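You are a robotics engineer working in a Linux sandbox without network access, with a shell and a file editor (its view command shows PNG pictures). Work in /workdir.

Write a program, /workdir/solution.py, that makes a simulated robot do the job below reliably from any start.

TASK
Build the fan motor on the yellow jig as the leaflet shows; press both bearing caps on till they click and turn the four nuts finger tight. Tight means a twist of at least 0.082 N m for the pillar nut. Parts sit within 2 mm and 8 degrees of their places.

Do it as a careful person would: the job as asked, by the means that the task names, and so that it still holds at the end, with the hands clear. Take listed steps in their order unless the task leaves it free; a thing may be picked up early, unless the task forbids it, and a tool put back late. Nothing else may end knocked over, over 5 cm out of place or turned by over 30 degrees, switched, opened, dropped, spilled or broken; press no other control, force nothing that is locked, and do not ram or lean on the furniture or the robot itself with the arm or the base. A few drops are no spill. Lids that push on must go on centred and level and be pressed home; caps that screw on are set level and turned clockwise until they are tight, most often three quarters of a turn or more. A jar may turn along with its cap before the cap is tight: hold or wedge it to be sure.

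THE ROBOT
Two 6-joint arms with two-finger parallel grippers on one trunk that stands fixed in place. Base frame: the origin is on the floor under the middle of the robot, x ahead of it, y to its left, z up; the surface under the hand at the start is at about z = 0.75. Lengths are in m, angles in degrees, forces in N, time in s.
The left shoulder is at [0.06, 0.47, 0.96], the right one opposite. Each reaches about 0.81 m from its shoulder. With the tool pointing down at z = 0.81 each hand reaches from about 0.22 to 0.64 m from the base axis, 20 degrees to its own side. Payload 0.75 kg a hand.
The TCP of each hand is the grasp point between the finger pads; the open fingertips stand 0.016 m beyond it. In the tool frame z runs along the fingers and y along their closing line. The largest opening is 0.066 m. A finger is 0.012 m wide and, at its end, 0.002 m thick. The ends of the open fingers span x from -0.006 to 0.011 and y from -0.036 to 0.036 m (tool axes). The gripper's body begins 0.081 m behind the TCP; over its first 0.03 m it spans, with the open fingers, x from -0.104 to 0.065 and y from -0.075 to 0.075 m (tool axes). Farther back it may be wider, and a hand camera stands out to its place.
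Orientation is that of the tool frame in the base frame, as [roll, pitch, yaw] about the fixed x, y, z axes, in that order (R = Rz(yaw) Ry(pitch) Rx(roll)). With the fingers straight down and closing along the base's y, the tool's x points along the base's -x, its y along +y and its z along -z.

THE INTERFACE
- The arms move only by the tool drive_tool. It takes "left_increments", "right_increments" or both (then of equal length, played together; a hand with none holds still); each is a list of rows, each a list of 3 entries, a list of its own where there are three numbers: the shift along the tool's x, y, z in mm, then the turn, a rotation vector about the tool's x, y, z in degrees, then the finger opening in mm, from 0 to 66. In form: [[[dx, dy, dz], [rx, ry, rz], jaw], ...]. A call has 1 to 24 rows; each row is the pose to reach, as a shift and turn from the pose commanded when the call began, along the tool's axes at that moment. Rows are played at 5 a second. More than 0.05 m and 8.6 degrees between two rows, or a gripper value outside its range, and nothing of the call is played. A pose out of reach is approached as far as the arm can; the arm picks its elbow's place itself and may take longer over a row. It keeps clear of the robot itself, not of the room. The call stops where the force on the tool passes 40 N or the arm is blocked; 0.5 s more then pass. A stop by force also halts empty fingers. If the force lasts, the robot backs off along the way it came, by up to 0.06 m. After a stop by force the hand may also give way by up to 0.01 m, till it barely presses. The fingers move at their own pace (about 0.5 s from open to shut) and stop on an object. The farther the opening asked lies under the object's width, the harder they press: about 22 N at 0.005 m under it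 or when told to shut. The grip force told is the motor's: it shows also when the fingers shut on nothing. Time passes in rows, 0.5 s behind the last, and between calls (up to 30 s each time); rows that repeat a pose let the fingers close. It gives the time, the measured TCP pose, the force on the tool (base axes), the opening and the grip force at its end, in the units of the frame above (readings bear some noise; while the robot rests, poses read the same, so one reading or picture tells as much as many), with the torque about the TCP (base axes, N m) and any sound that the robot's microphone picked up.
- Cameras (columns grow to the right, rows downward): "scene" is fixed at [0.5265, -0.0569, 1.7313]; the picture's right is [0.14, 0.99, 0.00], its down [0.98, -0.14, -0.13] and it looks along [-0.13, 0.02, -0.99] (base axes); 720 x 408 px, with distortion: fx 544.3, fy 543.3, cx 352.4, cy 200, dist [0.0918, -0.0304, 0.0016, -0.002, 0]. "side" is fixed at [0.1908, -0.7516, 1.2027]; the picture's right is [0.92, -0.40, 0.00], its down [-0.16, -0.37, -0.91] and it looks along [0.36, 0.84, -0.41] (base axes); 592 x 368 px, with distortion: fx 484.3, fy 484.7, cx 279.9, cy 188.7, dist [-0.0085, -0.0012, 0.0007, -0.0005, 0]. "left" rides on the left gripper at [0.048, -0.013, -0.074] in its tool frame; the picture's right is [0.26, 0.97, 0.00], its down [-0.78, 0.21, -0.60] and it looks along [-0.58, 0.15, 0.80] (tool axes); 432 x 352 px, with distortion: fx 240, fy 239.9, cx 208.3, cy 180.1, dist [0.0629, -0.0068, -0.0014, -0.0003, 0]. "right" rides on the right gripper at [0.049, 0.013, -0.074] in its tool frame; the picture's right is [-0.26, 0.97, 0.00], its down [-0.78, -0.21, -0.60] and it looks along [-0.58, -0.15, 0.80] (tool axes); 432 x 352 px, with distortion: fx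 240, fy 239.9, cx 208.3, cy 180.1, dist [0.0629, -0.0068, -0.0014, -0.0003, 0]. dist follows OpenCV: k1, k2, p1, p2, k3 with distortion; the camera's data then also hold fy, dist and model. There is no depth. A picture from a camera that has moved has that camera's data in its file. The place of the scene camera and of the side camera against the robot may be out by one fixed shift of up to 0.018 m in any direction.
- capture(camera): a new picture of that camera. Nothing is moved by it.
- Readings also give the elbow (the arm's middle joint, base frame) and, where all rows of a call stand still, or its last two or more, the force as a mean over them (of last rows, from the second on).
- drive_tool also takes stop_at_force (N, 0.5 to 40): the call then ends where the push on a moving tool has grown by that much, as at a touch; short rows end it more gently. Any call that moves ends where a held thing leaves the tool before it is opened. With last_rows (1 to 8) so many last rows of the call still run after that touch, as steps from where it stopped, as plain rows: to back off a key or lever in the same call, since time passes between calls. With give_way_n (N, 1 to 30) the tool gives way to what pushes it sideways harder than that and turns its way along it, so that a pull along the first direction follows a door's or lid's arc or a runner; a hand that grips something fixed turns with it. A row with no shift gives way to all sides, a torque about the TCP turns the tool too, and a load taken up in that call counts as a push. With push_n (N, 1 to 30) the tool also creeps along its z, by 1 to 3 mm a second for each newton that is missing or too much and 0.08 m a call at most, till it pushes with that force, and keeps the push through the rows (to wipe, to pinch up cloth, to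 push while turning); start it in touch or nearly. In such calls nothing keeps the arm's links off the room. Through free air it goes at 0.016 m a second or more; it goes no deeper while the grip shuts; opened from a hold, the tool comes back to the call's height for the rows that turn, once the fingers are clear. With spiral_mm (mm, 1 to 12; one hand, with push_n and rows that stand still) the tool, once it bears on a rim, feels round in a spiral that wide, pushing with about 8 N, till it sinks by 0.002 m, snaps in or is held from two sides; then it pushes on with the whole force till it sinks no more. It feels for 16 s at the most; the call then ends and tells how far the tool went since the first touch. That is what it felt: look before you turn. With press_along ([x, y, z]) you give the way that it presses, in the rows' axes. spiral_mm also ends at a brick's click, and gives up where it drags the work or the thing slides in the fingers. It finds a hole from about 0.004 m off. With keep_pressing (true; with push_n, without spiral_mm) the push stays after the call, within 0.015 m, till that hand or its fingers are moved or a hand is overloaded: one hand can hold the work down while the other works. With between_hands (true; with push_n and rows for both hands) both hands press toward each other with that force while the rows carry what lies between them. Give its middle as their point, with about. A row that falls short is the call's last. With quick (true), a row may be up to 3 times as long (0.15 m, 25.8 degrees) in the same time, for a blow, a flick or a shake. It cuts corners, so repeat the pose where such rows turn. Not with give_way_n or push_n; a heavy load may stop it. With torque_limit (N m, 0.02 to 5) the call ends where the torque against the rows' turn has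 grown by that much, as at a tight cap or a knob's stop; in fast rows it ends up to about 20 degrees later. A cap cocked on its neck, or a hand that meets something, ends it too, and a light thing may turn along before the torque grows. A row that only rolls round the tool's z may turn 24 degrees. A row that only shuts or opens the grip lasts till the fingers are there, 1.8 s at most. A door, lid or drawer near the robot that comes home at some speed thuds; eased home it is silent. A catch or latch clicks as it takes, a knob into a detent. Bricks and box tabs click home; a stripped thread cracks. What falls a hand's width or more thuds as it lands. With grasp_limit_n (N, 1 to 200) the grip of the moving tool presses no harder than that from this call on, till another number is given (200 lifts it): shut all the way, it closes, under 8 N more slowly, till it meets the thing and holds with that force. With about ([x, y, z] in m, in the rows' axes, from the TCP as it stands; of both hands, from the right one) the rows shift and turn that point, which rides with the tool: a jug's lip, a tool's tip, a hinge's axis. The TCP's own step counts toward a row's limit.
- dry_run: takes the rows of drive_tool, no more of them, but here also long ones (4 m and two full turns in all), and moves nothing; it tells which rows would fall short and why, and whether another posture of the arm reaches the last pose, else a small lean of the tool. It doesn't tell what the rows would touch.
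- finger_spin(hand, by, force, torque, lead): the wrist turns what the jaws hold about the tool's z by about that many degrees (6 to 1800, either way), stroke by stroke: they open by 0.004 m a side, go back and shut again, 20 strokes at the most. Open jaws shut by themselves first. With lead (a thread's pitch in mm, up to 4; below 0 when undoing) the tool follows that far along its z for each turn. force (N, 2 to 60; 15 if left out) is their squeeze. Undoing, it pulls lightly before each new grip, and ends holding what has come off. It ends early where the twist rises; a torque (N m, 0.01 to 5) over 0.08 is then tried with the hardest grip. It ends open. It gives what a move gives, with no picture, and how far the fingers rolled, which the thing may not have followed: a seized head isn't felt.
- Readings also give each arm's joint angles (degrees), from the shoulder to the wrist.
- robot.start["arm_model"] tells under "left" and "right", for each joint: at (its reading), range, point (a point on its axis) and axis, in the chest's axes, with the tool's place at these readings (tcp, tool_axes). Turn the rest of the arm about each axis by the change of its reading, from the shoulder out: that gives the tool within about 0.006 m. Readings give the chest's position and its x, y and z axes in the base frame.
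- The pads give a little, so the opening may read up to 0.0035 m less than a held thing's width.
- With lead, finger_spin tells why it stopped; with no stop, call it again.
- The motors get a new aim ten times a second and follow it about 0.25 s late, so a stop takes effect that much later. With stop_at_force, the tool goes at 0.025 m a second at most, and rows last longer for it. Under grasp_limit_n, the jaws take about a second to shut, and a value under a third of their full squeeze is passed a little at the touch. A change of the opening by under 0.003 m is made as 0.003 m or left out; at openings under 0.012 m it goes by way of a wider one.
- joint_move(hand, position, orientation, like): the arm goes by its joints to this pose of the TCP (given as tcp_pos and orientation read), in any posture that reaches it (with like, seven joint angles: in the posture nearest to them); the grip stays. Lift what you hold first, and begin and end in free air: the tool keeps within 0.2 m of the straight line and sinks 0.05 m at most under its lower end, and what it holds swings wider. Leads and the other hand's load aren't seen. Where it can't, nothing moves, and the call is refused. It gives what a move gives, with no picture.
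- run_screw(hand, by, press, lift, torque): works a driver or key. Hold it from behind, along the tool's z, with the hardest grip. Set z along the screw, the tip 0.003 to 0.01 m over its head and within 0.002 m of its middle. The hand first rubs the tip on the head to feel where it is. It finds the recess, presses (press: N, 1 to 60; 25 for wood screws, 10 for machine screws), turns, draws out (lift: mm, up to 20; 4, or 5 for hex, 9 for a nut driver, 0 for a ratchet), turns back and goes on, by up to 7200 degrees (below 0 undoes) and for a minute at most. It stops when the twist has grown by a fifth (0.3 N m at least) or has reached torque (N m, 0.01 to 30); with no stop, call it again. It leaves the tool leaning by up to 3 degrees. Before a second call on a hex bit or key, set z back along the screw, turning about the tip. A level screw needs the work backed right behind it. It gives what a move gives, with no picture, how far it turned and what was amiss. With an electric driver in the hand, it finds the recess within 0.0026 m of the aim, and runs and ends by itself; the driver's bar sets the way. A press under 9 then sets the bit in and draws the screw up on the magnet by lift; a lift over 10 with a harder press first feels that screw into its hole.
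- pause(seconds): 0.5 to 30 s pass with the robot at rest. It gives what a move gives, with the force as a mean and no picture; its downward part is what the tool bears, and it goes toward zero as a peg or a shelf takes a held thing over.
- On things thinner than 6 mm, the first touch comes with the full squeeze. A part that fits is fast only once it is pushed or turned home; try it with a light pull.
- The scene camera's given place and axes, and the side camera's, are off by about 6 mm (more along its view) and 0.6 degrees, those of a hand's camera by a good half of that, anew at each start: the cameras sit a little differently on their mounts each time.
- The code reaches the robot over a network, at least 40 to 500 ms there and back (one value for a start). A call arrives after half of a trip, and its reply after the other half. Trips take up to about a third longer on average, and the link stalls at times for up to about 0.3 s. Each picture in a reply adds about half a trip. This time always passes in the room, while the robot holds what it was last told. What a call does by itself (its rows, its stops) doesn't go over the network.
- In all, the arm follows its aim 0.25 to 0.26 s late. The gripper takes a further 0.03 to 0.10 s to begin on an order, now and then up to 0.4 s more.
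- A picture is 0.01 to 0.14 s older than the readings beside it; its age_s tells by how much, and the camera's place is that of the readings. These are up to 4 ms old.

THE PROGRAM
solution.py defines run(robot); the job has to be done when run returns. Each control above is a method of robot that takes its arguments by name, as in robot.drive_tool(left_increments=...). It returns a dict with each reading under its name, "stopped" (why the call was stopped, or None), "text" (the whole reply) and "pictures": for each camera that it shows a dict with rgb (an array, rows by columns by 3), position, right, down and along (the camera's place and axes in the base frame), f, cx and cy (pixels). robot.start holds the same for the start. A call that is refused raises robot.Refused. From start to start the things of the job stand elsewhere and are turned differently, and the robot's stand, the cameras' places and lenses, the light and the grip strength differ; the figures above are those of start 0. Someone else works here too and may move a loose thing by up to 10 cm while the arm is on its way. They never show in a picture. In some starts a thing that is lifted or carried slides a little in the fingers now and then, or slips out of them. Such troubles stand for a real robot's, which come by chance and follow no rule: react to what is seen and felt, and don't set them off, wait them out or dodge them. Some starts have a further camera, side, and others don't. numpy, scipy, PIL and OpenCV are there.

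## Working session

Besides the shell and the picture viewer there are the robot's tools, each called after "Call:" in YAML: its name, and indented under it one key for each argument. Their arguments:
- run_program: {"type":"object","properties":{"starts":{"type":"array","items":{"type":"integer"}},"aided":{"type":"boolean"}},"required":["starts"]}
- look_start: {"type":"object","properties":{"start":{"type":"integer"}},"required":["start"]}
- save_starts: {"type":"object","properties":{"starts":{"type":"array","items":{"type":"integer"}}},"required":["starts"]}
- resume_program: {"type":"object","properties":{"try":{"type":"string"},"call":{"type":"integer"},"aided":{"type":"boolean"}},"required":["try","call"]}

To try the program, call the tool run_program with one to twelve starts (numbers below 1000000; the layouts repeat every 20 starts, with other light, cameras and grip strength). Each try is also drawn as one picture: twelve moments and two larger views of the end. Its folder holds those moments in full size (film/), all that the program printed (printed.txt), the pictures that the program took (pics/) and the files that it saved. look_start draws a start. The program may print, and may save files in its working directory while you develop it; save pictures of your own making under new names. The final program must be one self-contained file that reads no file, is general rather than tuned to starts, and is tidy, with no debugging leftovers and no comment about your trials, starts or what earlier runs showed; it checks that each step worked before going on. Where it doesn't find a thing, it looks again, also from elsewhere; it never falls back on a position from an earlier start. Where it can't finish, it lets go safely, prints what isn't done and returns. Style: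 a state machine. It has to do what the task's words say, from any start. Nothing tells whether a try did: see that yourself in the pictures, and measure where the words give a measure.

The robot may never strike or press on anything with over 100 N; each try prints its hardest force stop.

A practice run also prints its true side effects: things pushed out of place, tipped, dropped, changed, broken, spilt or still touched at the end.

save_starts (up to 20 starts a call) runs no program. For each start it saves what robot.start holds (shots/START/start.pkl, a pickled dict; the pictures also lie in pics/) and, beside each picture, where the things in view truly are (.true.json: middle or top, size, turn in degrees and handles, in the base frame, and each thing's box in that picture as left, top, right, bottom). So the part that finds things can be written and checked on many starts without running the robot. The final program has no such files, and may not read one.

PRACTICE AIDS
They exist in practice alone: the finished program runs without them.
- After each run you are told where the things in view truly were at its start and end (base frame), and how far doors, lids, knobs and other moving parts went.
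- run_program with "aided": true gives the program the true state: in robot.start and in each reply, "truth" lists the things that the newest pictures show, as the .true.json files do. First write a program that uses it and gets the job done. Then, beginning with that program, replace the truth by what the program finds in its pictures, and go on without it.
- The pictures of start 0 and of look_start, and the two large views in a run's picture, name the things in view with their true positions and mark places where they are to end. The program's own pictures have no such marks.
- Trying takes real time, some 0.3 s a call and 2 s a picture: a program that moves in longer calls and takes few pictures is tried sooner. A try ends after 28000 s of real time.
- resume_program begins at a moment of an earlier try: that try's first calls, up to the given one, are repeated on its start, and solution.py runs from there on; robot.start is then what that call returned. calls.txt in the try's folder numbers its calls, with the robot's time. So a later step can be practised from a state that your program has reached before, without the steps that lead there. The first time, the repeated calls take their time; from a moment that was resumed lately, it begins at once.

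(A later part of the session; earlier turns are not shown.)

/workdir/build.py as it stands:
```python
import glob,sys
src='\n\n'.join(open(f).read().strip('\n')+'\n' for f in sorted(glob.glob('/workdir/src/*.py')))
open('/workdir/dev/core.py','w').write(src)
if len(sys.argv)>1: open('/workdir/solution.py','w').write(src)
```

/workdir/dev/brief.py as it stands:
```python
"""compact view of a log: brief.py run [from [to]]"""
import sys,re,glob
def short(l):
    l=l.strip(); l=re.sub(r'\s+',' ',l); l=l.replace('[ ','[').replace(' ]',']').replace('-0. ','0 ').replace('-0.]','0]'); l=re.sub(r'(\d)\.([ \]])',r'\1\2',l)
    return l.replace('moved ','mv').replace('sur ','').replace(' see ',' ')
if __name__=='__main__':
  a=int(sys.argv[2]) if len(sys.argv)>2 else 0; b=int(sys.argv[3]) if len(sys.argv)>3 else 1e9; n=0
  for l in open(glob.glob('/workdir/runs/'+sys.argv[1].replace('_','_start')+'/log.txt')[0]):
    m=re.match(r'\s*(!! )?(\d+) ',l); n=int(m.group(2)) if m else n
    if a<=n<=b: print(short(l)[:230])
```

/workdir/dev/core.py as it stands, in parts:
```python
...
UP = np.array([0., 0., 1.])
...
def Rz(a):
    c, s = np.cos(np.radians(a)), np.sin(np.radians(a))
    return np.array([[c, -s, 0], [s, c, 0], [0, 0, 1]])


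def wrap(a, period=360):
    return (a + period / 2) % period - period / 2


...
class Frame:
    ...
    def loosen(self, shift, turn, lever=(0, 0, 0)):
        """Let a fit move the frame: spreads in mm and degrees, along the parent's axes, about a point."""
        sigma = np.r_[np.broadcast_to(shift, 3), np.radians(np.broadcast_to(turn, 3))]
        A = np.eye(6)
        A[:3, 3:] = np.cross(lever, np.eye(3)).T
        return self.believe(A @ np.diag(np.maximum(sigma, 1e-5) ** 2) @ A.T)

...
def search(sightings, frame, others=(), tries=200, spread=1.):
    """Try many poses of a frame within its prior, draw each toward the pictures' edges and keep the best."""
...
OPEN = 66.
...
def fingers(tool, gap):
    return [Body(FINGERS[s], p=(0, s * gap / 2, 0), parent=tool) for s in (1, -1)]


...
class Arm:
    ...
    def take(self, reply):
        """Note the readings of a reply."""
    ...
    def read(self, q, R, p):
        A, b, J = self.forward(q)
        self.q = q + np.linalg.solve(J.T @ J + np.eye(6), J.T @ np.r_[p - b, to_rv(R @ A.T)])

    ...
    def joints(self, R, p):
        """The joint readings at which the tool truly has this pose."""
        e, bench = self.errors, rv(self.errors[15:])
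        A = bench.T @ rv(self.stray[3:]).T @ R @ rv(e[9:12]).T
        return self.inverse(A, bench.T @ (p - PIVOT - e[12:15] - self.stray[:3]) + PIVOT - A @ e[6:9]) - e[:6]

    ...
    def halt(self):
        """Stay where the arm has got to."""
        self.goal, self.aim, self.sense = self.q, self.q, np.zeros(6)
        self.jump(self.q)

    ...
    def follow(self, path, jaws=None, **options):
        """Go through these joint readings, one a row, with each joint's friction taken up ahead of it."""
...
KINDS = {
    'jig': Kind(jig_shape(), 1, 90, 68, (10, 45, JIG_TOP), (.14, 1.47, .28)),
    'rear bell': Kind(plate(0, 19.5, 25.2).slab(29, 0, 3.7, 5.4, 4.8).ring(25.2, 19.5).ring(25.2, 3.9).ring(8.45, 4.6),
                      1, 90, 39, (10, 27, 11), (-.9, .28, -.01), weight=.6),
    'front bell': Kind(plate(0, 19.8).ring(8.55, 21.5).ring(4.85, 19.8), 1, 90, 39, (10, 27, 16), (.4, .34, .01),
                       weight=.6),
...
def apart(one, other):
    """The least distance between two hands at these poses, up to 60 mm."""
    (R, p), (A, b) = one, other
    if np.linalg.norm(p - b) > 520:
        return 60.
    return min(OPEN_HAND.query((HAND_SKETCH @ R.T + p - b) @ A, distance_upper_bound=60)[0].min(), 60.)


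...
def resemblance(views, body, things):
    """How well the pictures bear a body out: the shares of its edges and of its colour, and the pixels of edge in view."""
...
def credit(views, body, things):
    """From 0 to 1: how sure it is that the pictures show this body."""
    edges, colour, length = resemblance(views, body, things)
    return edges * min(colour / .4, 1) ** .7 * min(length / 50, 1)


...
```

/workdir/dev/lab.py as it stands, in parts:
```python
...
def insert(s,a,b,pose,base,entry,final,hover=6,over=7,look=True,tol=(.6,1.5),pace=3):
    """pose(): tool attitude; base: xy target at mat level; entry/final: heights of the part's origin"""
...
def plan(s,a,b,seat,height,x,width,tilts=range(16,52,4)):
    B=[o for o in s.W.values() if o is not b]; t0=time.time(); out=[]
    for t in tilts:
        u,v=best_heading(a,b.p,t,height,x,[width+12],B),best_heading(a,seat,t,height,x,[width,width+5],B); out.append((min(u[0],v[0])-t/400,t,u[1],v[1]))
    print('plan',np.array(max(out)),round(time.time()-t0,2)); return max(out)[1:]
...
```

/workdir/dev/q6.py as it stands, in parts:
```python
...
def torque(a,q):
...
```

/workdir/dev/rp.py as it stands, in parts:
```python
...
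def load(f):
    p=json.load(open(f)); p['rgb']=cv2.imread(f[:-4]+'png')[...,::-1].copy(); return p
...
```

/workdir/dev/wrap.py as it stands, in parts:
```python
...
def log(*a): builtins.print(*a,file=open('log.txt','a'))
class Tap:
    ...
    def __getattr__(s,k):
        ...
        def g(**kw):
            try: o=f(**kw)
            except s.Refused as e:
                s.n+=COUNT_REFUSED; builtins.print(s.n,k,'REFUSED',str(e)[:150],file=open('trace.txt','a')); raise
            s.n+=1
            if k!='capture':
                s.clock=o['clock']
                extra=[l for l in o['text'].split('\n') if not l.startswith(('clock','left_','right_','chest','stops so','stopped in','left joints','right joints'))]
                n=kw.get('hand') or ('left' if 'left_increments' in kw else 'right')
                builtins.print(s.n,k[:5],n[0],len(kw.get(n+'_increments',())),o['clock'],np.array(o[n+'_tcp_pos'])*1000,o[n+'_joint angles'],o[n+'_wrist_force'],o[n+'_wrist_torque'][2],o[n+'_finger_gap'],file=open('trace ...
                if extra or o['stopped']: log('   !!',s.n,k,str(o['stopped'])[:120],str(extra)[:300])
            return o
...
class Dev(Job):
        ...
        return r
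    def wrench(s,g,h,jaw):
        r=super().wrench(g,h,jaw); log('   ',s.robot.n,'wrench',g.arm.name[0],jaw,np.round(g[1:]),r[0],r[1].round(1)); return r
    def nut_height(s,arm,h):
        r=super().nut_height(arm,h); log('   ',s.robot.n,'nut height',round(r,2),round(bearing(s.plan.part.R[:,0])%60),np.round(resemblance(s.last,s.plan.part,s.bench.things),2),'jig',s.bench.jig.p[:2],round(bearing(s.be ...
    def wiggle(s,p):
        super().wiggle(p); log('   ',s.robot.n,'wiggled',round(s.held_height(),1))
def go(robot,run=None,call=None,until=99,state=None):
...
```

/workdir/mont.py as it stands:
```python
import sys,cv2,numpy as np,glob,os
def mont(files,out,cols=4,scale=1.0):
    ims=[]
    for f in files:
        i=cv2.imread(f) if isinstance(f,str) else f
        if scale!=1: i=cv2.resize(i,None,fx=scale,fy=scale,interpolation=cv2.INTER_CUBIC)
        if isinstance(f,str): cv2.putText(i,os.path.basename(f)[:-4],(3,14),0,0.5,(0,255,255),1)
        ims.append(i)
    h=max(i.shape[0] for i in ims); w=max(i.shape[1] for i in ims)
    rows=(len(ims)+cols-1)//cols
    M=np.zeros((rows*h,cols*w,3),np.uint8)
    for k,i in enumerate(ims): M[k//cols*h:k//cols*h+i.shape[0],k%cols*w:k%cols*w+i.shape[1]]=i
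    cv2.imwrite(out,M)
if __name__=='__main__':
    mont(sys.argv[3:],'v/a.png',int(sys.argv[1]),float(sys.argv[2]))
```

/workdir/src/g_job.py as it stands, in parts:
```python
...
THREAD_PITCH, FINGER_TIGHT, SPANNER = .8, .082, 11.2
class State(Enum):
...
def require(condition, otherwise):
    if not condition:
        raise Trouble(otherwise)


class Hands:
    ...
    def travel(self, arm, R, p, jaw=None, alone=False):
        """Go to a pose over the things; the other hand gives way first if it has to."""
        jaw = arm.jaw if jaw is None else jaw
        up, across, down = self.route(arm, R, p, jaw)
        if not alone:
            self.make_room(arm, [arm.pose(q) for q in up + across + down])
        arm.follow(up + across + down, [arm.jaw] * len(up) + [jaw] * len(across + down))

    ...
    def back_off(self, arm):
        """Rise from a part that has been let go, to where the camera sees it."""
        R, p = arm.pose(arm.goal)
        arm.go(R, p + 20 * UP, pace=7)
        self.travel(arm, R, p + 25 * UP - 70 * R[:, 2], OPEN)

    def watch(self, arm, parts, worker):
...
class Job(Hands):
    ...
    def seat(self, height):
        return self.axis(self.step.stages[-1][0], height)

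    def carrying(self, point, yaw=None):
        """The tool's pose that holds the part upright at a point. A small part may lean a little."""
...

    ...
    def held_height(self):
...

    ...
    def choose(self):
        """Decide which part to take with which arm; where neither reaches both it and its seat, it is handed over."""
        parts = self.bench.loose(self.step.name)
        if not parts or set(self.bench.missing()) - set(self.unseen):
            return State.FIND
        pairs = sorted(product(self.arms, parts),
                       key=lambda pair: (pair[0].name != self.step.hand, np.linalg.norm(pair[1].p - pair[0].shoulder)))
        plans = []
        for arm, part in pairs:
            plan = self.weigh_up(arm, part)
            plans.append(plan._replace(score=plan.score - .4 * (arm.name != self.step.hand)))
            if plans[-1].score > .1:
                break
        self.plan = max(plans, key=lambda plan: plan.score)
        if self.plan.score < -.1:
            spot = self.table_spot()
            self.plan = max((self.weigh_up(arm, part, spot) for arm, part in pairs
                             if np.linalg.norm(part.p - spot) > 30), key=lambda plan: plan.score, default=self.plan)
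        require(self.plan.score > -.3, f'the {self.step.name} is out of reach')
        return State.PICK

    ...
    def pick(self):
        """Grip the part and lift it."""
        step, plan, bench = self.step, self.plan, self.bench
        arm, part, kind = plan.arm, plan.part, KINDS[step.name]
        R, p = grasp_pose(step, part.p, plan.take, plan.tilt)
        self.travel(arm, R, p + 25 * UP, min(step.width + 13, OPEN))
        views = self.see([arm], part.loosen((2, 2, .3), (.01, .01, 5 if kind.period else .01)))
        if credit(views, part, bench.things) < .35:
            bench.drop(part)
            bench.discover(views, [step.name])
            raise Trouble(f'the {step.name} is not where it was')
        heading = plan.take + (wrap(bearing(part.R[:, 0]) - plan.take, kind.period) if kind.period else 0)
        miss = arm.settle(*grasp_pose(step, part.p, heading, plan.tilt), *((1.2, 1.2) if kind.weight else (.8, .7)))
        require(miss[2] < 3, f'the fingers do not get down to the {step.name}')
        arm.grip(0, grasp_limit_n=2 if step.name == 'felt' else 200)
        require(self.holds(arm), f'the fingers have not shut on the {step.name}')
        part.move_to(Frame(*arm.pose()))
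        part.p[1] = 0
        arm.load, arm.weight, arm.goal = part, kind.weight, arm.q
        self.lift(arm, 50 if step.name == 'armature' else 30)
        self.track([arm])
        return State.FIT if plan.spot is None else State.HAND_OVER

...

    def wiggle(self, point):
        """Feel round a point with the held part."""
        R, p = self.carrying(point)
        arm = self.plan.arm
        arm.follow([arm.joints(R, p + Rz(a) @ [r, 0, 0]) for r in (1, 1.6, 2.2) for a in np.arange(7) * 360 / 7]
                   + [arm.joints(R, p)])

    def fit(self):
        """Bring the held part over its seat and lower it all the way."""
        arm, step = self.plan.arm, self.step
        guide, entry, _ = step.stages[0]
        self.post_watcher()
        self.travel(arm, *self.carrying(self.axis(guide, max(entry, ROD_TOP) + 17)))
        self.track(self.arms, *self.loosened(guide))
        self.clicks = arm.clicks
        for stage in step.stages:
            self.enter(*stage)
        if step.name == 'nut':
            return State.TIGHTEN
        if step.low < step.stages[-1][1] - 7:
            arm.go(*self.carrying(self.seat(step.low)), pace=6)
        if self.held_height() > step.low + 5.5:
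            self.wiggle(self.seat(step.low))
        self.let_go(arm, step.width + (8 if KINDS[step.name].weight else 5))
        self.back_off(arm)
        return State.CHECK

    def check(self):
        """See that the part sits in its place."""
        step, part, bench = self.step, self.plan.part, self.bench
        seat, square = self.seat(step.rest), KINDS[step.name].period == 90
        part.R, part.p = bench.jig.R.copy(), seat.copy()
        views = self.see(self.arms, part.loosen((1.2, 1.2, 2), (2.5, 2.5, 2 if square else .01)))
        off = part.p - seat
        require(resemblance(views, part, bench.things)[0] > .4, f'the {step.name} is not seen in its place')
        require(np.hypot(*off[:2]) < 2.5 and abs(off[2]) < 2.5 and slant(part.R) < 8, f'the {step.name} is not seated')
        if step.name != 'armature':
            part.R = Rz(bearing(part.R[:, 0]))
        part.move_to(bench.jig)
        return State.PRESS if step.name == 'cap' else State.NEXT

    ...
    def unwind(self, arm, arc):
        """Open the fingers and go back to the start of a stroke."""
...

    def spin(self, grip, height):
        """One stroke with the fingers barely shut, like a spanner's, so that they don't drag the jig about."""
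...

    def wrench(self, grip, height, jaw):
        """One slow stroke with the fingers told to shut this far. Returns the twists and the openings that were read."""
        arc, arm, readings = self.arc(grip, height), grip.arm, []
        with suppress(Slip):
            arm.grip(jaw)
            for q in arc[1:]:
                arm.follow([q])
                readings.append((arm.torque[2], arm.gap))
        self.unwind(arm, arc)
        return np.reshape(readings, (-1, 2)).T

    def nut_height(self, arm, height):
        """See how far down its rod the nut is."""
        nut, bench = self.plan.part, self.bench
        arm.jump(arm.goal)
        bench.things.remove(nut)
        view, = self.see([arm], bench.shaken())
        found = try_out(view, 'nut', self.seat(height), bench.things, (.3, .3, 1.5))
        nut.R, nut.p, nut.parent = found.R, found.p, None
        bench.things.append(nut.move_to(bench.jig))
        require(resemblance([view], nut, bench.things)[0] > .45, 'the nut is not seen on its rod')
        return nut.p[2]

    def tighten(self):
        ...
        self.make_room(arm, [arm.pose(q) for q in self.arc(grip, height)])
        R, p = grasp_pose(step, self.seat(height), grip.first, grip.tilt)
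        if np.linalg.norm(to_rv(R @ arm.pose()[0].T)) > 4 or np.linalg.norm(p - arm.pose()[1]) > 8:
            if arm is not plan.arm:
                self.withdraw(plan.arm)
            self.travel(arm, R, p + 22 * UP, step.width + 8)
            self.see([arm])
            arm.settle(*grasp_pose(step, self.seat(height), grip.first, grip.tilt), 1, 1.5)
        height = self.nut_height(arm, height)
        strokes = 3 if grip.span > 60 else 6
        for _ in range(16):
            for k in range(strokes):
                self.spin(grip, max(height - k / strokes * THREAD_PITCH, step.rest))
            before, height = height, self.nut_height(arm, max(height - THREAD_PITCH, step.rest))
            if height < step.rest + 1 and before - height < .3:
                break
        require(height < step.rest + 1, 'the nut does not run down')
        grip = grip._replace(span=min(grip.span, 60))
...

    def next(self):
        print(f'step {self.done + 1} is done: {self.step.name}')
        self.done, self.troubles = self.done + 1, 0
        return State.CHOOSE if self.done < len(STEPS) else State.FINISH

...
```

View /workdir/v/a.png

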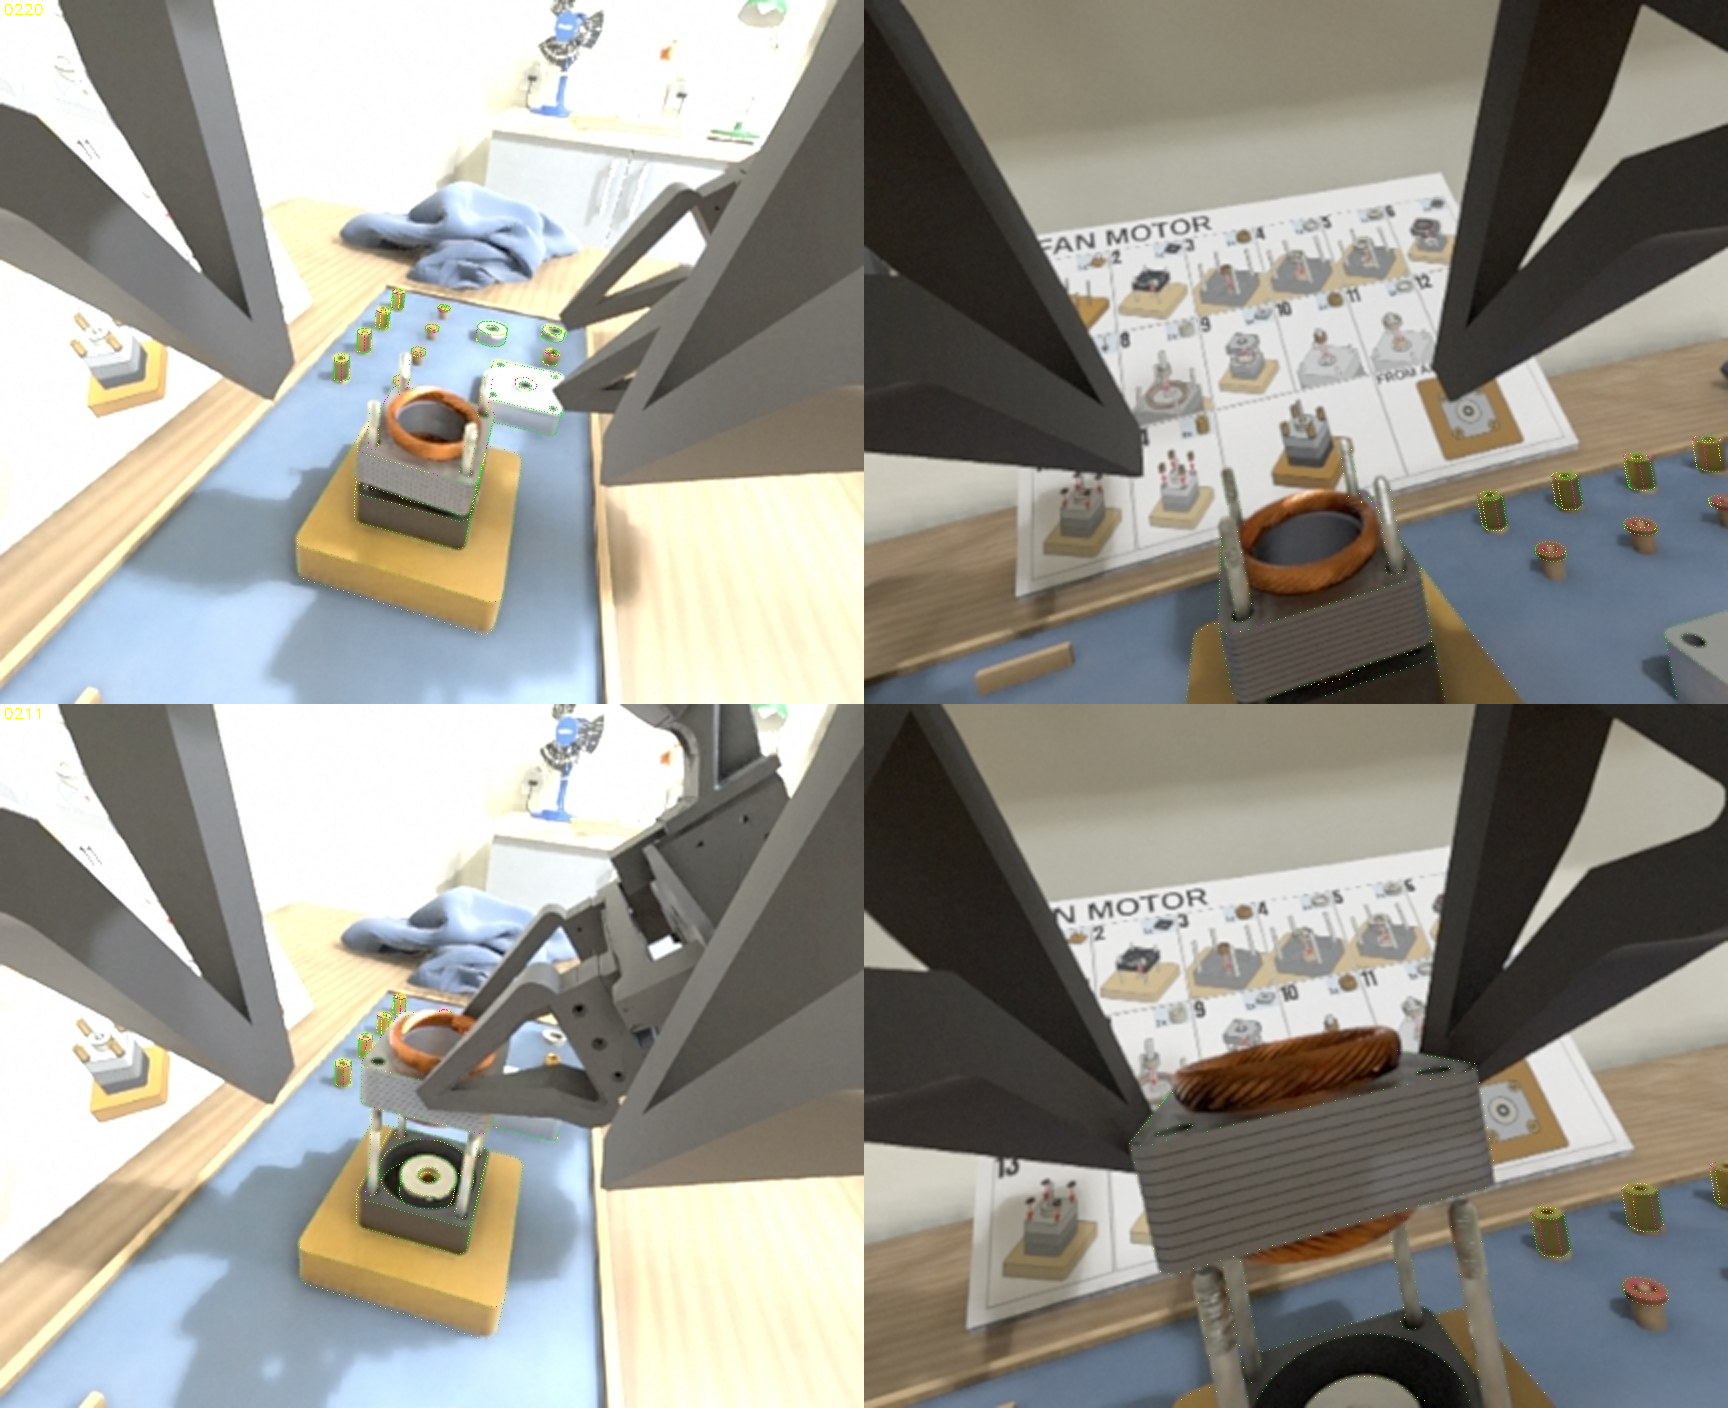

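```bash
cd /workdir; python3 - <<'E'
import re,glob,numpy as np
for f in sorted(glob.glob('runs/04[4-8]_start*/log.txt')):
    st=''
    for l in open(f):
        m=re.match(r'(\d+) t=(\d+) (\w+) (\d+) (.*)',l)
        if m: st=m.group(3)+' '+m.group(4)+' t='+m.group(2); continue
        if ' see ' in l and st.split(' ')[0] in('PICK','FIT','HAND_OVER'):
            m=re.search(r'\| ([a-z ]+) ([\d.]+) [\d.]+ \d+ moved \[(.*?)\] \[(.*?)\] at \[(.*?)\]',l)
            if m:
                d=np.array(m.group(3).split(),float); r=np.array(m.group(4).split(),float)
                if (np.linalg.norm(d)>1.8 or np.linalg.norm(r)>4.5) and float(m.group(5).split()[2])>12: print(f[5:-8],l.split()[0],st,m.group(1),m.group(2),d,r)
        if 'left the tool' in l and '>>>' in l: print(f[5:-8],st,'SLIP')
E
python3 dev/brief.py 048_109 335 372; awk '$1>=345 && $1<=366' runs/048_start109/trace.txt
```

```text
044_start42 44 PICK 0 t=70 rear bell 0.74 [ 1.6 -0.  -1.8] [-0.  0.  0.]
044_start42 49 FIT 0 t=88 rear bell 0.81 [ 1.2 -0.2  3.4] [1. 0. 0.]
044_start44 59 FIT 0 t=71 rear bell 0.77 [ 2.1 -0.   3.8] [ 0.  2. -0.]
044_start8 45 FIT 0 t=67 rear bell 0.78 [ 1.5 -0.   3.4] [0. 0. 0.]
048_start105 48 FIT 0 t=83 rear bell 0.75 [ 1.1 -0.1  2.4] [0. 1. 0.]
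048_start105 106 PICK 2 t=160 felt 0.44 [-1.1 -0.2 -0.1] [-1.  5.  0.]
048_start105 110 FIT 2 t=175 felt 0.47 [ 0.6 -0.1  1.7] [-0. -0.  0.]
048_start105 250 PICK 6 t=377 spacer 0.59 [-1.3 -0.1  0.2] [-0.  6.  0.]
048_start105 480 FIT 11 t=677 washer 0.53 [-0.1  0.   0.3] [ 0.  5. -0.]
048_start105 1137 FIT 17 t=2604 nut 0.68 [0.5 0.  3. ] [-1.  3. -0.]
048_start106 215 FIT 4 t=384 stator 0.47 [0.9 0.2 1.3] [-1. -5. -0.]
048_start106 233 FIT 4 t=384 stator 0.63 [2.5 0.  1.1] [ 0.  6. -0.]
048_start107 572 FIT 14 t=910 washer 0.60 [ 0.2 -0.  -0.3] [-0.  6.  0.]
048_start108 216 PICK 5 t=359 armature 0.59 [-2.2 -0.3 -0. ] [-0. -0. -0.]
048_start108 252 PICK 5 t=434 armature 0.68 [-2.5 -0.2 -0. ] [-0. -0.  0.]
048_start109 73 FIT 1 t=110 bush 0.48 [ 0.  -0.  -1.3] [-0. -5.  0.]
048_start109 95 PICK 2 t=141 felt 0.54 [-1.8 -0.2 -0.5] [-1.  0.  1.]
048_start109 FIT 8 t=478 SLIP
337 settle r 3 [0.33 -0.5 0.62]
340 r 0.79/745 [0.2 0 0.3] 0.0 | bush 0.66 0.14 166 mv[0.1 -0.1 0.3] [0 -2 0] at [-61.4 -214.9 30.4] [0 -2 0]
340 t=478 FIT 8 bush
344 l 0.60/1382 [0 -0.1 -0.4] 0.1 r 0.64/985 [-0.4 0.6 0.2] 0.1 | bush 0.59 0.13 210 mv[0.2 -0.1 -0.1] [0 0 0] at [-2 0.6 155.1] [0 1 51] | armature 0.50 0.00 320 mv[-0.1 -0.1 -0.1] [0 -1 0] at [-0.4 0.6 43.1] [0 0 1]
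346 settle r 2 [-0.04 0.31 0.32]
348 l 0.59/1368 [0 0 0] 0.0 r 0.65/1108 [0.4 0.6 0.6] 0.1 | bush 0.52 0.13 219 mv[0 0 -0.1] [0 0 0] at [-1.9 -0.2 140.5] [0 0 51] | armature 0.53 0.00 285 mv[0.1 -0.1 0] [0 0 0] at [-0.4 0.4 43.1] [1 0 1]
352 settle r 4 [-0.3 0.24 -0.07]
354 l 0.59/1374 [0.1 -0.1 0.1] 0.0 r 0.66/1108 [-0.2 -0.3 -0.2] 0.1 | bush 0.54 0.15 219 mv[0 0 0.1] [0 0 0] at [-1.2 -1.4 141.9] [0 0 50] | armature 0.47 0.00 294 mv[0 0 0] [0 0 0] at [-0.4 0.5 43.1] [0 0 1]
356 settle r 2 [0.22 0.11 0.6]
358 l 0.59/1377 [0.1 -0.1 0] 0.0 r 0.65/1074 [0 -0.1 0.1] 0.0 | bush 0.59 0.13 215 mv[0.1 0 -0.1] [0 0 0] at [-0.8 -0.3 143.4] [0 0 50] | armature 0.47 0.00 304 mv[0 0 0] [0 0 0] at [-0.4 0.5 43.1] [0 0 1]
359 sink 10.9 [-0.03 -0.47 -11.04] F [1.2 0.2 1.9]
!! 362 drive_tool stopped in row 3 (right hand): the held thing left the tool; the commanded pose is now the measured one []
>>> fit, step 9: the right arm stopped short: stopped in row 3 (right hand): the held thing left the tool; the commanded pose is now the measured one
363 t=505 RECOVER 8 bush
366 t=511 CHOOSE 8 bush
366 t=511 FIND 8 bush
370 l 0.74/485 [-0.1 0.4 -0.1] 0.1 r 0.76/1520 [-0.2 -0.2 -0.3] 0.1
345 joint r 0 489.3 [523.9 -71.3 930.2] [40.3, 38.6, 0.0, 60.0, 1.3, 57.5, -2.7] [2.4, 1.9, 1.7] 0.0 0.0137
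346 joint r 0 490.1 [522.8 -71.1 920. ] [40.3, 38.9, 0.0, 61.5, 1.6, 55.7, -2.7] [1.0, 0.7, 2.0] 0.02 0.0137
349 joint r 0 491.8 [523.7 -72.4 929.1] [40.3, 38.6, 0.0, 60.1, 1.1, 57.5, -2.6] [0.8, 1.1, -2.2] -0.01 0.0137
350 joint r 0 492.6 [523.6 -72.4 919.7] [40.0, 39.0, 0.0, 61.3, 2.2, 56.0, -3.2] [0.5, 0.2, 1.6] 0.01 0.0137
351 joint r 0 493.5 [522.4 -71.6 928.7] [40.5, 38.4, 0.0, 60.5, 1.0, 57.3, -2.5] [1.5, 1.3, -2.3] -0.02 0.0137
352 joint r 0 494.3 [522.6 -72.1 919. ] [40.2, 38.9, 0.0, 61.5, 1.8, 56.0, -2.5] [0.5, -0.1, 2.1] -0.01 0.0137
355 joint r 0 495.9 [522.6 -71.2 929.4] [40.4, 38.4, 0.0, 60.4, 1.2, 57.2, -2.6] [0.1, 0.3, -1.7] -0.02 0.0137
356 joint r 0 496.8 [523.  -71.3 920. ] [40.3, 39.2, 0.0, 60.6, 1.7, 56.7, -2.5] [0.6, 1.5, 1.8] 0.02 0.0137
359 drive r 4 499.1 [523.1 -72.  908.3] [39.8, 39.6, 0.0, 62.2, 3.1, 54.6, -3.5] [1.2, 0.2, 1.9] 0.0 0.0137
360 drive r 11 501.9 [525.9 -71.  859.8] [40.2, 42.9, 0.0, 65.9, 1.8, 47.1, -2.8] [-1.7, -1.5, 5.9] 0.05 0.0137
361 drive r 2 502.9 [525.2 -70.9 857. ] [40.2, 43.2, 0.0, 65.9, 1.6, 47.2, -2.6] [-0.2, 0.4, 4.8] -0.03 0.0209
362 drive r 5 504.6 [525.3 -70.3 873.7] [40.2, 41.9, 0.0, 65.1, 1.7, 48.8, -2.7] [2.4, 3.4, 0.4] -0.04 0.0191
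363 joint r 0 505.4 [524.8 -70.7 873.2] [40.2, 41.9, 0.0, 65.2, 1.7, 49.0, -2.7] [-1.3, -1.7, -1.4] 0.0 0.0191
364 drive r 2 506.4 [524.9 -70.6 873.4] [40.2, 41.9, 0.0, 65.1, 1.7, 49.0, -2.7] [-0.4, -0.3, -0.6] 0.0 0.0191
365 drive r 5 508.1 [526.  -70.6 896.2] [40.2, 40.4, 0.0, 63.6, 1.4, 51.6, -2.5] [1.4, 0.2, -2.8] 0.0 0.0191
366 drive r 12 511.1 [500.1 -88.5 964.1] [40.4, 30.4, 0.0, 67.8, 1.6, 57.4, -2.9] [6.7, 4.9, 0.5] 0.02 0.0659
```

```bash
cd /workdir; grep "nut height\|TIGHTEN" runs/048_start105/log.txt | awk '/TIGHTEN/{printf "\n%s %s: ",$1,$4; next}{printf "%s/%s ",$4,$5}'; echo; grep "nut height\|TIGHTEN" runs/048_start106/log.txt | awk '/TIGHTEN/{printf "\n%s %s: ",$1,$4; next}{printf "%s/%s ",$4,$5}'; echo;  grep "nut height\|TIGHTEN" runs/048_start107/log.txt | awk '/TIGHTEN/{printf "\n%s %s: ",$1,$4; next}{printf "%s/%s ",$4,$5}'; echo;  grep "nut height\|TIGHTEN" runs/048_start103/log.txt | awk '/TIGHTEN/{printf "\n%s %s: ",$1,$4; next}{printf "%s/%s ",$4,$5}'
```

```text
597 15: 91.77/56 91.19/44 90.37/45 89.59/44 88.73/45 87.91/45 87.15/46 87.13/21 87.06/44 87.08/39 87.03/36 
743 16: 92.07/37 91.33/44 90.62/44 89.7/45 88.99/41 88.18/45 87.45/3 87.4/43 87.45/37 87.37/37 87.39/37 87.36/37 87.34/36 87.36/37 87.4/37 87.37/37 87.37/36 
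889 16: 87.27/37 87.28/36 87.33/35 87.32/34 87.32/34 87.34/37 87.3/35 87.34/36 87.34/34 87.3/30 87.31/32 87.4/29 87.28/29 87.32/29 87.25/29 87.3/29 87.23/28 
1027 16: 87.42/27 87.25/28 87.25/28 87.23/28 87.19/28 87.23/11 87.2/9 87.23/9 
1146 17: 91.74/38 91.03/43 90.14/42 89.23/46 88.49/43 87.67/41 87.0/6 86.91/2 87.0/37 86.79/11 86.8/9 
1280 18: 92.11/38 91.41/47 90.68/48 89.85/44 89.04/44 88.28/44 87.44/46 87.23/37 87.14/29 87.15/6 87.13/5 87.17/3 

625 15: 91.86/53 91.12/43 90.32/41 89.54/41 88.71/44 87.98/43 86.97/42 86.75/49 86.9/39 86.87/21 86.76/18 
773 16: 91.7/37 90.92/45 90.03/42 89.34/43 88.44/44 87.72/42 86.9/56 86.85/31 87.0/59 86.96/56 86.96/55 
915 17: 91.5/34 90.82/44 89.99/44 89.2/47 88.42/48 87.56/47 86.74/57 86.65/48 86.64/54 86.7/53 86.65/51 
1056 18: 91.72/41 90.98/48 90.22/47 89.45/48 88.78/47 87.92/48 87.16/50 87.23/36 87.24/36 87.27/36 87.3/31 87.22/31 87.22/28 87.2/26 87.31/25 87.33/20 87.24/22 
1191 18: 87.29/22 87.28/19 87.26/20 87.29/18 87.26/16 87.29/18 87.25/17 87.26/16 87.29/15 87.28/15 87.31/14 87.3/14 87.32/14 87.25/13 87.34/13 87.29/12 87.33/12 
1329 18: 87.34/12 87.32/12 87.26/12 87.28/11 87.26/11 87.26/11 87.31/10 87.27/11 87.27/10 87.31/10 87.28/9 87.3/9 87.29/9 87.31/8 87.27/9 87.29/9 87.25/9 
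1467 18: 87.3/9 87.32/9 87.29/8 87.31/7 87.28/7 87.33/7 87.3/7 87.28/8 87.29/6 87.29/7 87.28/7 87.26/7 87.25/7 87.3/6 87.27/6 87.3/6 87.29/5 
1605 18: 87.34/6 87.26/5 87.26/5 87.27/5 87.32/5 87.27/5 87.3/5 87.29/5 87.28/5 87.3/4 87.28/5 87.31/4 87.26/4 87.25/4 87.23/4 87.3/4 87.29/4 

609 15: 91.55/58 90.68/47 90.07/50 89.57/51 88.99/47 88.43/58 87.8/56 87.01/55 86.89/3 86.84/44 86.82/25 86.77/19 
786 16: 91.35/30 90.66/27 89.83/41 89.02/59 88.29/43 87.77/17 87.29/41 86.58/60 86.45/13 86.53/50 86.47/46 86.45/44 
954 17: 90.85/42 90.38/50 89.85/52 89.2/19 88.75/10 88.07/51 87.49/50 86.77/54 86.27/3 86.23/44 86.16/2 86.14/0 86.16/59 
1125 18: 90.5/37 90.48/34 89.96/43 89.17/42 88.37/44 87.61/41 86.85/44 86.04/47 85.77/22 85.79/52 85.8/50 85.82/48 

580 15: 91.72/54 90.95/43 90.17/41 89.31/44 88.51/41 87.67/41 86.99/41 86.86/10 86.83/41 86.83/38 86.81/38 
714 16: 91.28/42 90.63/44 89.71/46 89.01/44 88.31/47 87.55/48 86.8/11 86.87/54 86.84/21 86.72/12 86.76/10 
854 17: 91.46/34 90.72/43 89.78/43 89.04/42 88.14/43 87.39/40 86.42/6 86.55/1 86.48/41 86.58/22 86.51/15 
985 18: 91.22/42 90.69/49 89.82/48 88.97/50 88.25/47 87.43/50 86.57/48 86.5/50 86.48/8 86.58/7 86.52/7 
```

```bash
cd /workdir; ls -l --time-style=full-iso runs/048_start*/log.txt | awk '{print $7,$9}'; ls -l --time-style=full-iso runs/048_start103/st | awk '{print $7,$9}' | sort | awk 'NR%6==2' | cut -c1-8,19- | tr '\n' ';'; echo; sed -n 340,362p runs/048_start103/calls.txt | tr '\n' ';'; nproc; du -sh runs
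```

```text
21:09:24.727957170 runs/048_start100/log.txt
21:17:17.121881793 runs/048_start101/log.txt
21:12:15.984038512 runs/048_start102/log.txt
22:01:57.674373389 runs/048_start103/log.txt
21:18:02.779419841 runs/048_start104/log.txt
22:41:58.429664273 runs/048_start105/log.txt
23:21:22.179901853 runs/048_start106/log.txt
22:15:33.646486494 runs/048_start107/log.txt
21:16:24.561734756 runs/048_start108/log.txt
21:19:29.875090040 runs/048_start109/log.txt
21:07:22 15.pkl;21:09:43 91.pkl;21:11:38 160.pkl;21:13:51 228.pkl;21:15:53 298.pkl;21:18:15 364.pkl;21:20:28 446.pkl;21:21:51 495.pkl;21:23:38 546.pkl;21:35:19 705.pkl;21:53:29 969.pkl;
340 476.8 s joint_move;341 478.0 s drive_tool;342 479.8 s drive_tool;343 479.9 s capture;344 483.1 s drive_tool;345 488.3 s drive_tool;346 488.4 s capture;347 488.6 s capture;348 489.9 s joint_move;349 490.7 s joint_move;350 491.5 s joint_move;351 492.4 s joint_move;352 493.2 s joint_move;353 494.1 s joint_move;354 494.9 s joint_move;355 495.8 s joint_move;356 495.8 s capture;357 496.0 s capture;358 497.9 s drive_tool;359 500.7 s drive_tool;360 501.9 s drive_tool;361 503.5 s drive_tool;362 506.5 s drive_tool;2
1.7G	runs
```

```bash
cd /workdir; python3 mont.py 3 0.9 $(for s in 100 101 102 103 104 105 106 107 108; do ls runs/048_start$s/pics/000_scene.png; done)
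```

```text
(no output)
```

View /workdir/v/a.png

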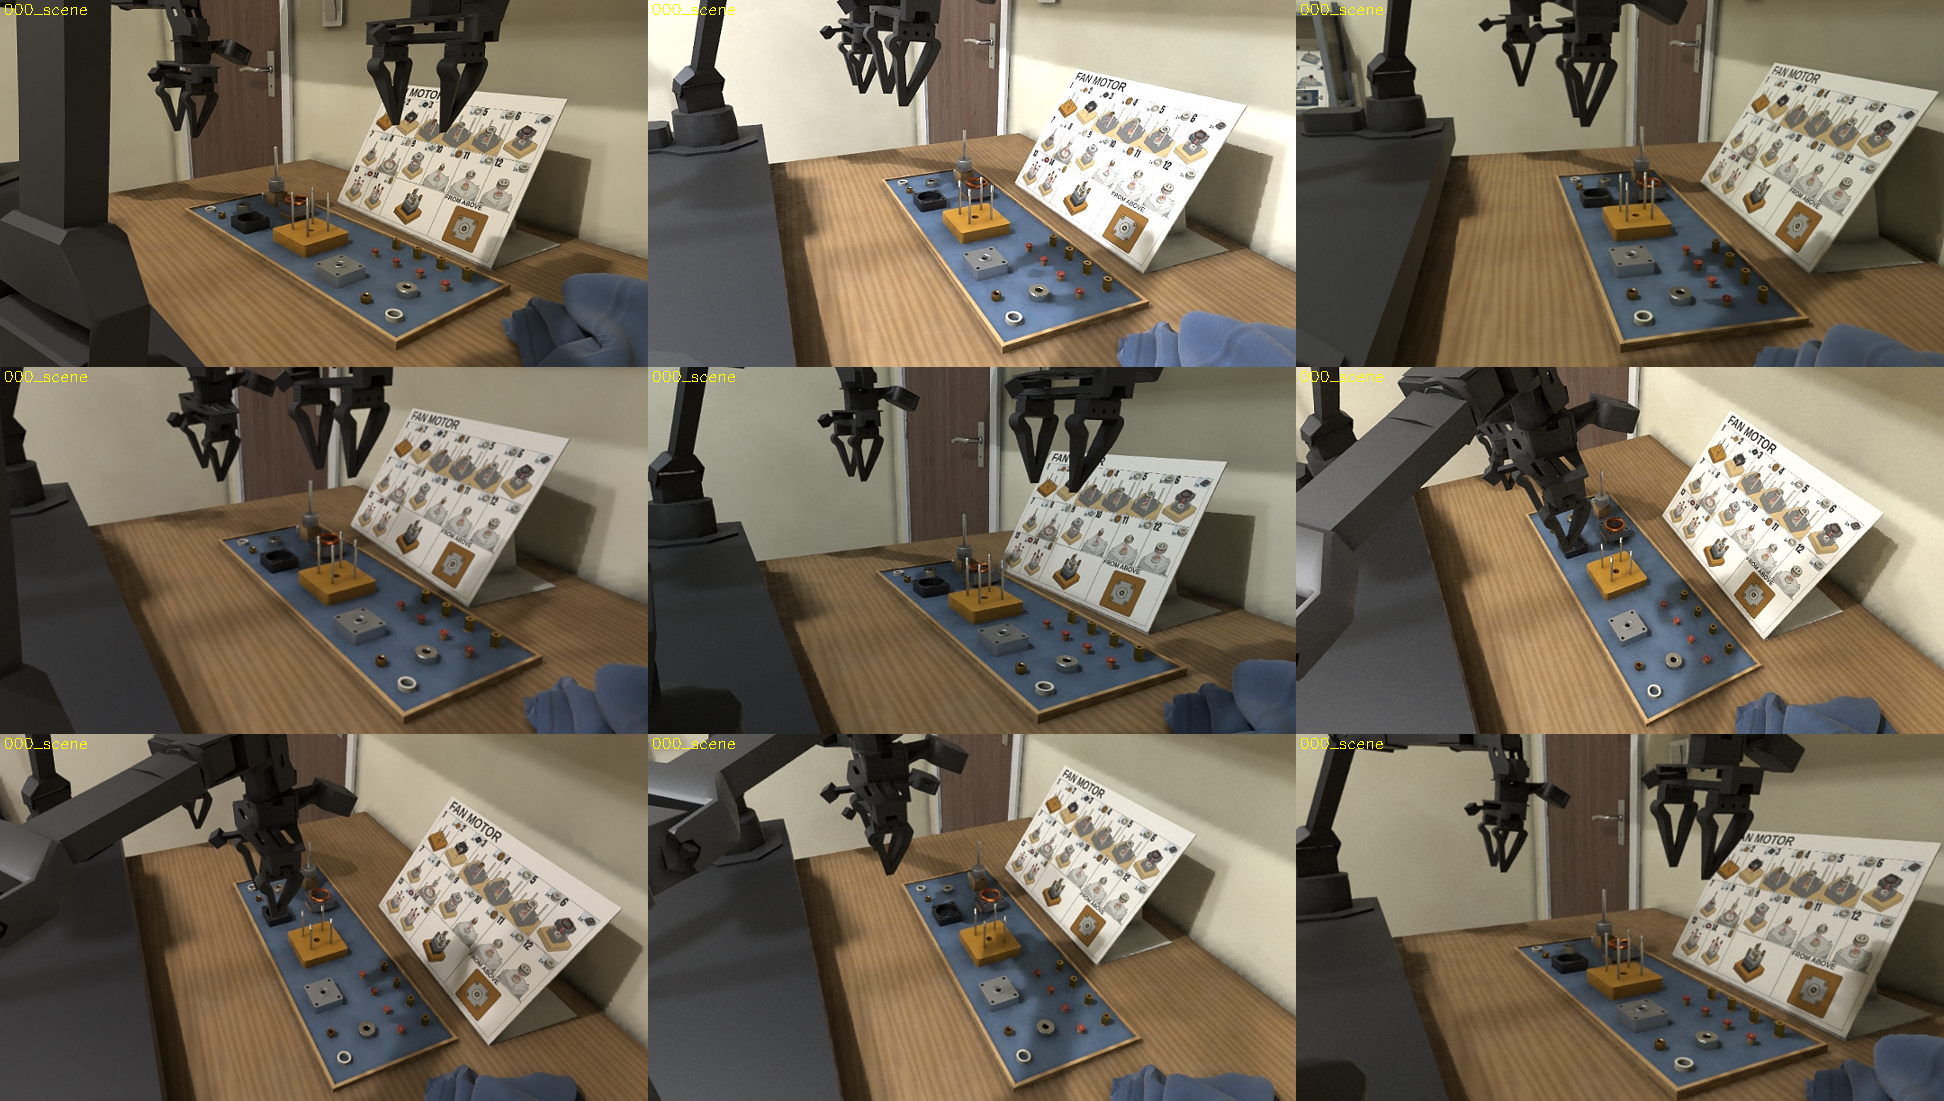

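```bash
cd /workdir
python3 - <<'E'
import re
p='src/g_job.py'; s=open(p).read()
def rep(a,b):
    global s
    assert s.count(a)==1,(s.count(a),a); s=s.replace(a,b)
rep('''        arm.go(R, p + 20 * UP, pace=7)
        self.travel(arm, R, p + 25 * UP - 70 * R[:, 2], OPEN)
''','''        for _ in range(2):
            with suppress(Slip):
                arm.go(R, p + 20 * UP, pace=7)
                return self.travel(arm, R, p + 25 * UP - 70 * R[:, 2], OPEN)
''')
rep("plans.append(plan._replace(score=plan.score - .4 * (arm.name != self.step.hand)))",
    "plans.append(plan._replace(score=plan.score - (.4 + .2 * KINDS[part.name].weight) * (arm.name != self.step.hand)))")
rep("if credit(views, part, bench.things) < .35:","if resemblance(views, part, bench.things)[0] < .33:")
rep('''    def wiggle(self, point):
        """Feel round a point with the held part."""
        R, p = self.carrying(point)
        arm = self.plan.arm
        arm.follow([arm.joints(R, p + Rz(a) @ [r, 0, 0]) for r in (1, 1.6, 2.2) for a in np.arange(7) * 360 / 7]
                   + [arm.joints(R, p)])
''','''    def wiggle(self, point, width=2.2):
        """Feel round a point with the held part."""
        R, p = self.carrying(point)
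        arm = self.plan.arm
        arm.follow([arm.joints(R, p + Rz(a) @ [r * width, 0, 0]) for r in (.45, .7, 1) for a in np.arange(7) * 360 / 7]
                   + [arm.joints(R, p)])

    def lower(self):
        """Run the held part down its guide; where it catches, ease off and feel round."""
        arm, step = self.plan.arm, self.step
        if step.low < step.stages[-1][1] - 7:
            arm.go(*self.carrying(self.seat(step.low)), pace=6)
        for width in (2.5, 3.5, 4.5):
            if self.held_height() < step.low + 5.5:
                return
            self.wiggle(self.seat(self.held_height() - 2), width)
            arm.go(*self.carrying(self.seat(step.low)), pace=4)
''')
rep('''        if step.low < step.stages[-1][1] - 7:
            arm.go(*self.carrying(self.seat(step.low)), pace=6)
        if self.held_height() > step.low + 5.5:
            self.wiggle(self.seat(step.low))
        self.let_go''','''        self.lower()
        self.let_go''')
rep("part.loosen((1.2, 1.2, 2), (2.5, 2.5, 2 if square else .01))","part.loosen((1.2, 1.2, 4 if square else 2), (2.5, 2.5, 2 if square else .01))")
a=s.index('    def wrench('); b=s.index('    def nut_height(')
s=s[:a]+'''    def idle_twist(self, grip, height):
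        """The twist that the arm reads along a stroke with open fingers."""
        arc, twists = self.arc(grip, height), []
        for q in arc[1:]:
            grip.arm.follow([q])
            twists.append(grip.arm.torque[2])
        self.unwind(grip.arm, arc)
        return np.median(twists)

    def wrench(self, grip, height, idle):
        """One slow stroke at full squeeze. It ends where the nut takes the twist and forces the fingers apart."""
        arc, arm, tight = self.arc(grip, height), grip.arm, False
        with suppress(Slip):
            arm.grip(0)
            for q in arc[1:]:
                arm.follow([q])
                tight = arm.torque[2] - idle > 1.5 * FINGER_TIGHT and arm.gap > self.step.width - .5
                if tight:
                    break
        self.unwind(arm, arc)
        return tight

'''+s[b:]
a=s.index("        height = self.nut_height(arm, height)\n        strokes"); b=s.index('    def next(self)')
s=s[:a]+'''        height, strokes, stalls = self.nut_height(arm, height), 3 if grip.span > 60 else 6, 0
        while stalls < (1 if height < step.rest + 1.8 else 3):
            for k in range(strokes):
                self.spin(grip, max(height - k / strokes * THREAD_PITCH, step.rest))
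            before, height = height, self.nut_height(arm, max(height - THREAD_PITCH, step.rest))
            stalls += before - height < .25
        grip = grip._replace(span=min(grip.span, 60))
        idle, proofs = self.idle_twist(grip, height), 0
        for _ in range(8):
            proofs += self.wrench(grip, height, idle)
            height = self.nut_height(arm, height)
            if proofs == 2:
                break
        require(height < step.rest + 1.8, 'the nut does not run down')
        require(proofs, 'the nut is not tight')
        self.back_off(arm)
        return State.NEXT

'''+s[b:]
open(p,'w').write(s)

p='dev/wrap.py'; s=open(p).read()
rep("""    def wrench(s,g,h,jaw):
        r=super().wrench(g,h,jaw); log('   ',s.robot.n,'wrench',g.arm.name[0],jaw,np.round(g[1:]),r[0],r[1].round(1)); return r
""","""    def wrench(s,g,h,idle):
        s.robot.rec=[]; r=super().wrench(g,h,idle); R=np.array(s.robot.rec[1:-1]).reshape(-1,2).T; log('   ',s.robot.n,'wrench',g.arm.name[0],np.round(g[1:]),'idle',round(idle,2),r,R[0],R[1].round(1)); return r
    def let_go(s,arm,jaw):
        log('   ',s.robot.n,'release at',round(s.held_height(),1),'low',s.step.low,arm.force); super().let_go(arm,jaw)
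""")
rep("""    def wiggle(s,p):
        super().wiggle(p); log('   ',s.robot.n,'wiggled',round(s.held_height(),1))""","""    def wiggle(s,p,*a):
        h=s.held_height(); super().wiggle(p,*a); log('   ',s.robot.n,'wiggled',round(h,1),'->',round(s.held_height(),1),s.plan.arm.force)""")
rep("                if extra or o['stopped']:","                s.__dict__.setdefault('rec',[]).append((o[n+'_wrist_torque'][2],o[n+'_finger_gap']*1000))\n                if extra or o['stopped']:")
open(p,'w').write(s)
E
python3 build.py; cat solution.py; cat > solution.py <<'E'
import sys; sys.path.insert(0,'/workdir/dev')
from wrap import *
def run(robot):
    j=pickle.load(open('/workdir/runs/048_start101/st/199.pkl','rb')); t=j.robot; t.r,t.start,t.Refused=robot,robot.start,robot.Refused; t.n=213
    k=pickle.load(open('/workdir/runs/048_start101/st/218.pkl','rb'))
    for a,b in zip(j.arms,k.arms): a.errors,a.stray,a.marks,a.doubt=b.errors,b.stray,b.marks,b.doubt; a.take(robot.start); a.goal=a.aim=a.q
    j.plan.arm.halt(); j.arms[0].halt()
    j.lower(); j.let_go(j.plan.arm,66); j.back_off(j.plan.arm); print(j.check())
    print(open('log.txt').read()[-1200:])
E
```

```text
import sys; sys.path.insert(0,'/workdir/dev')
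from wrap import go
def run(robot): go(robot)
```

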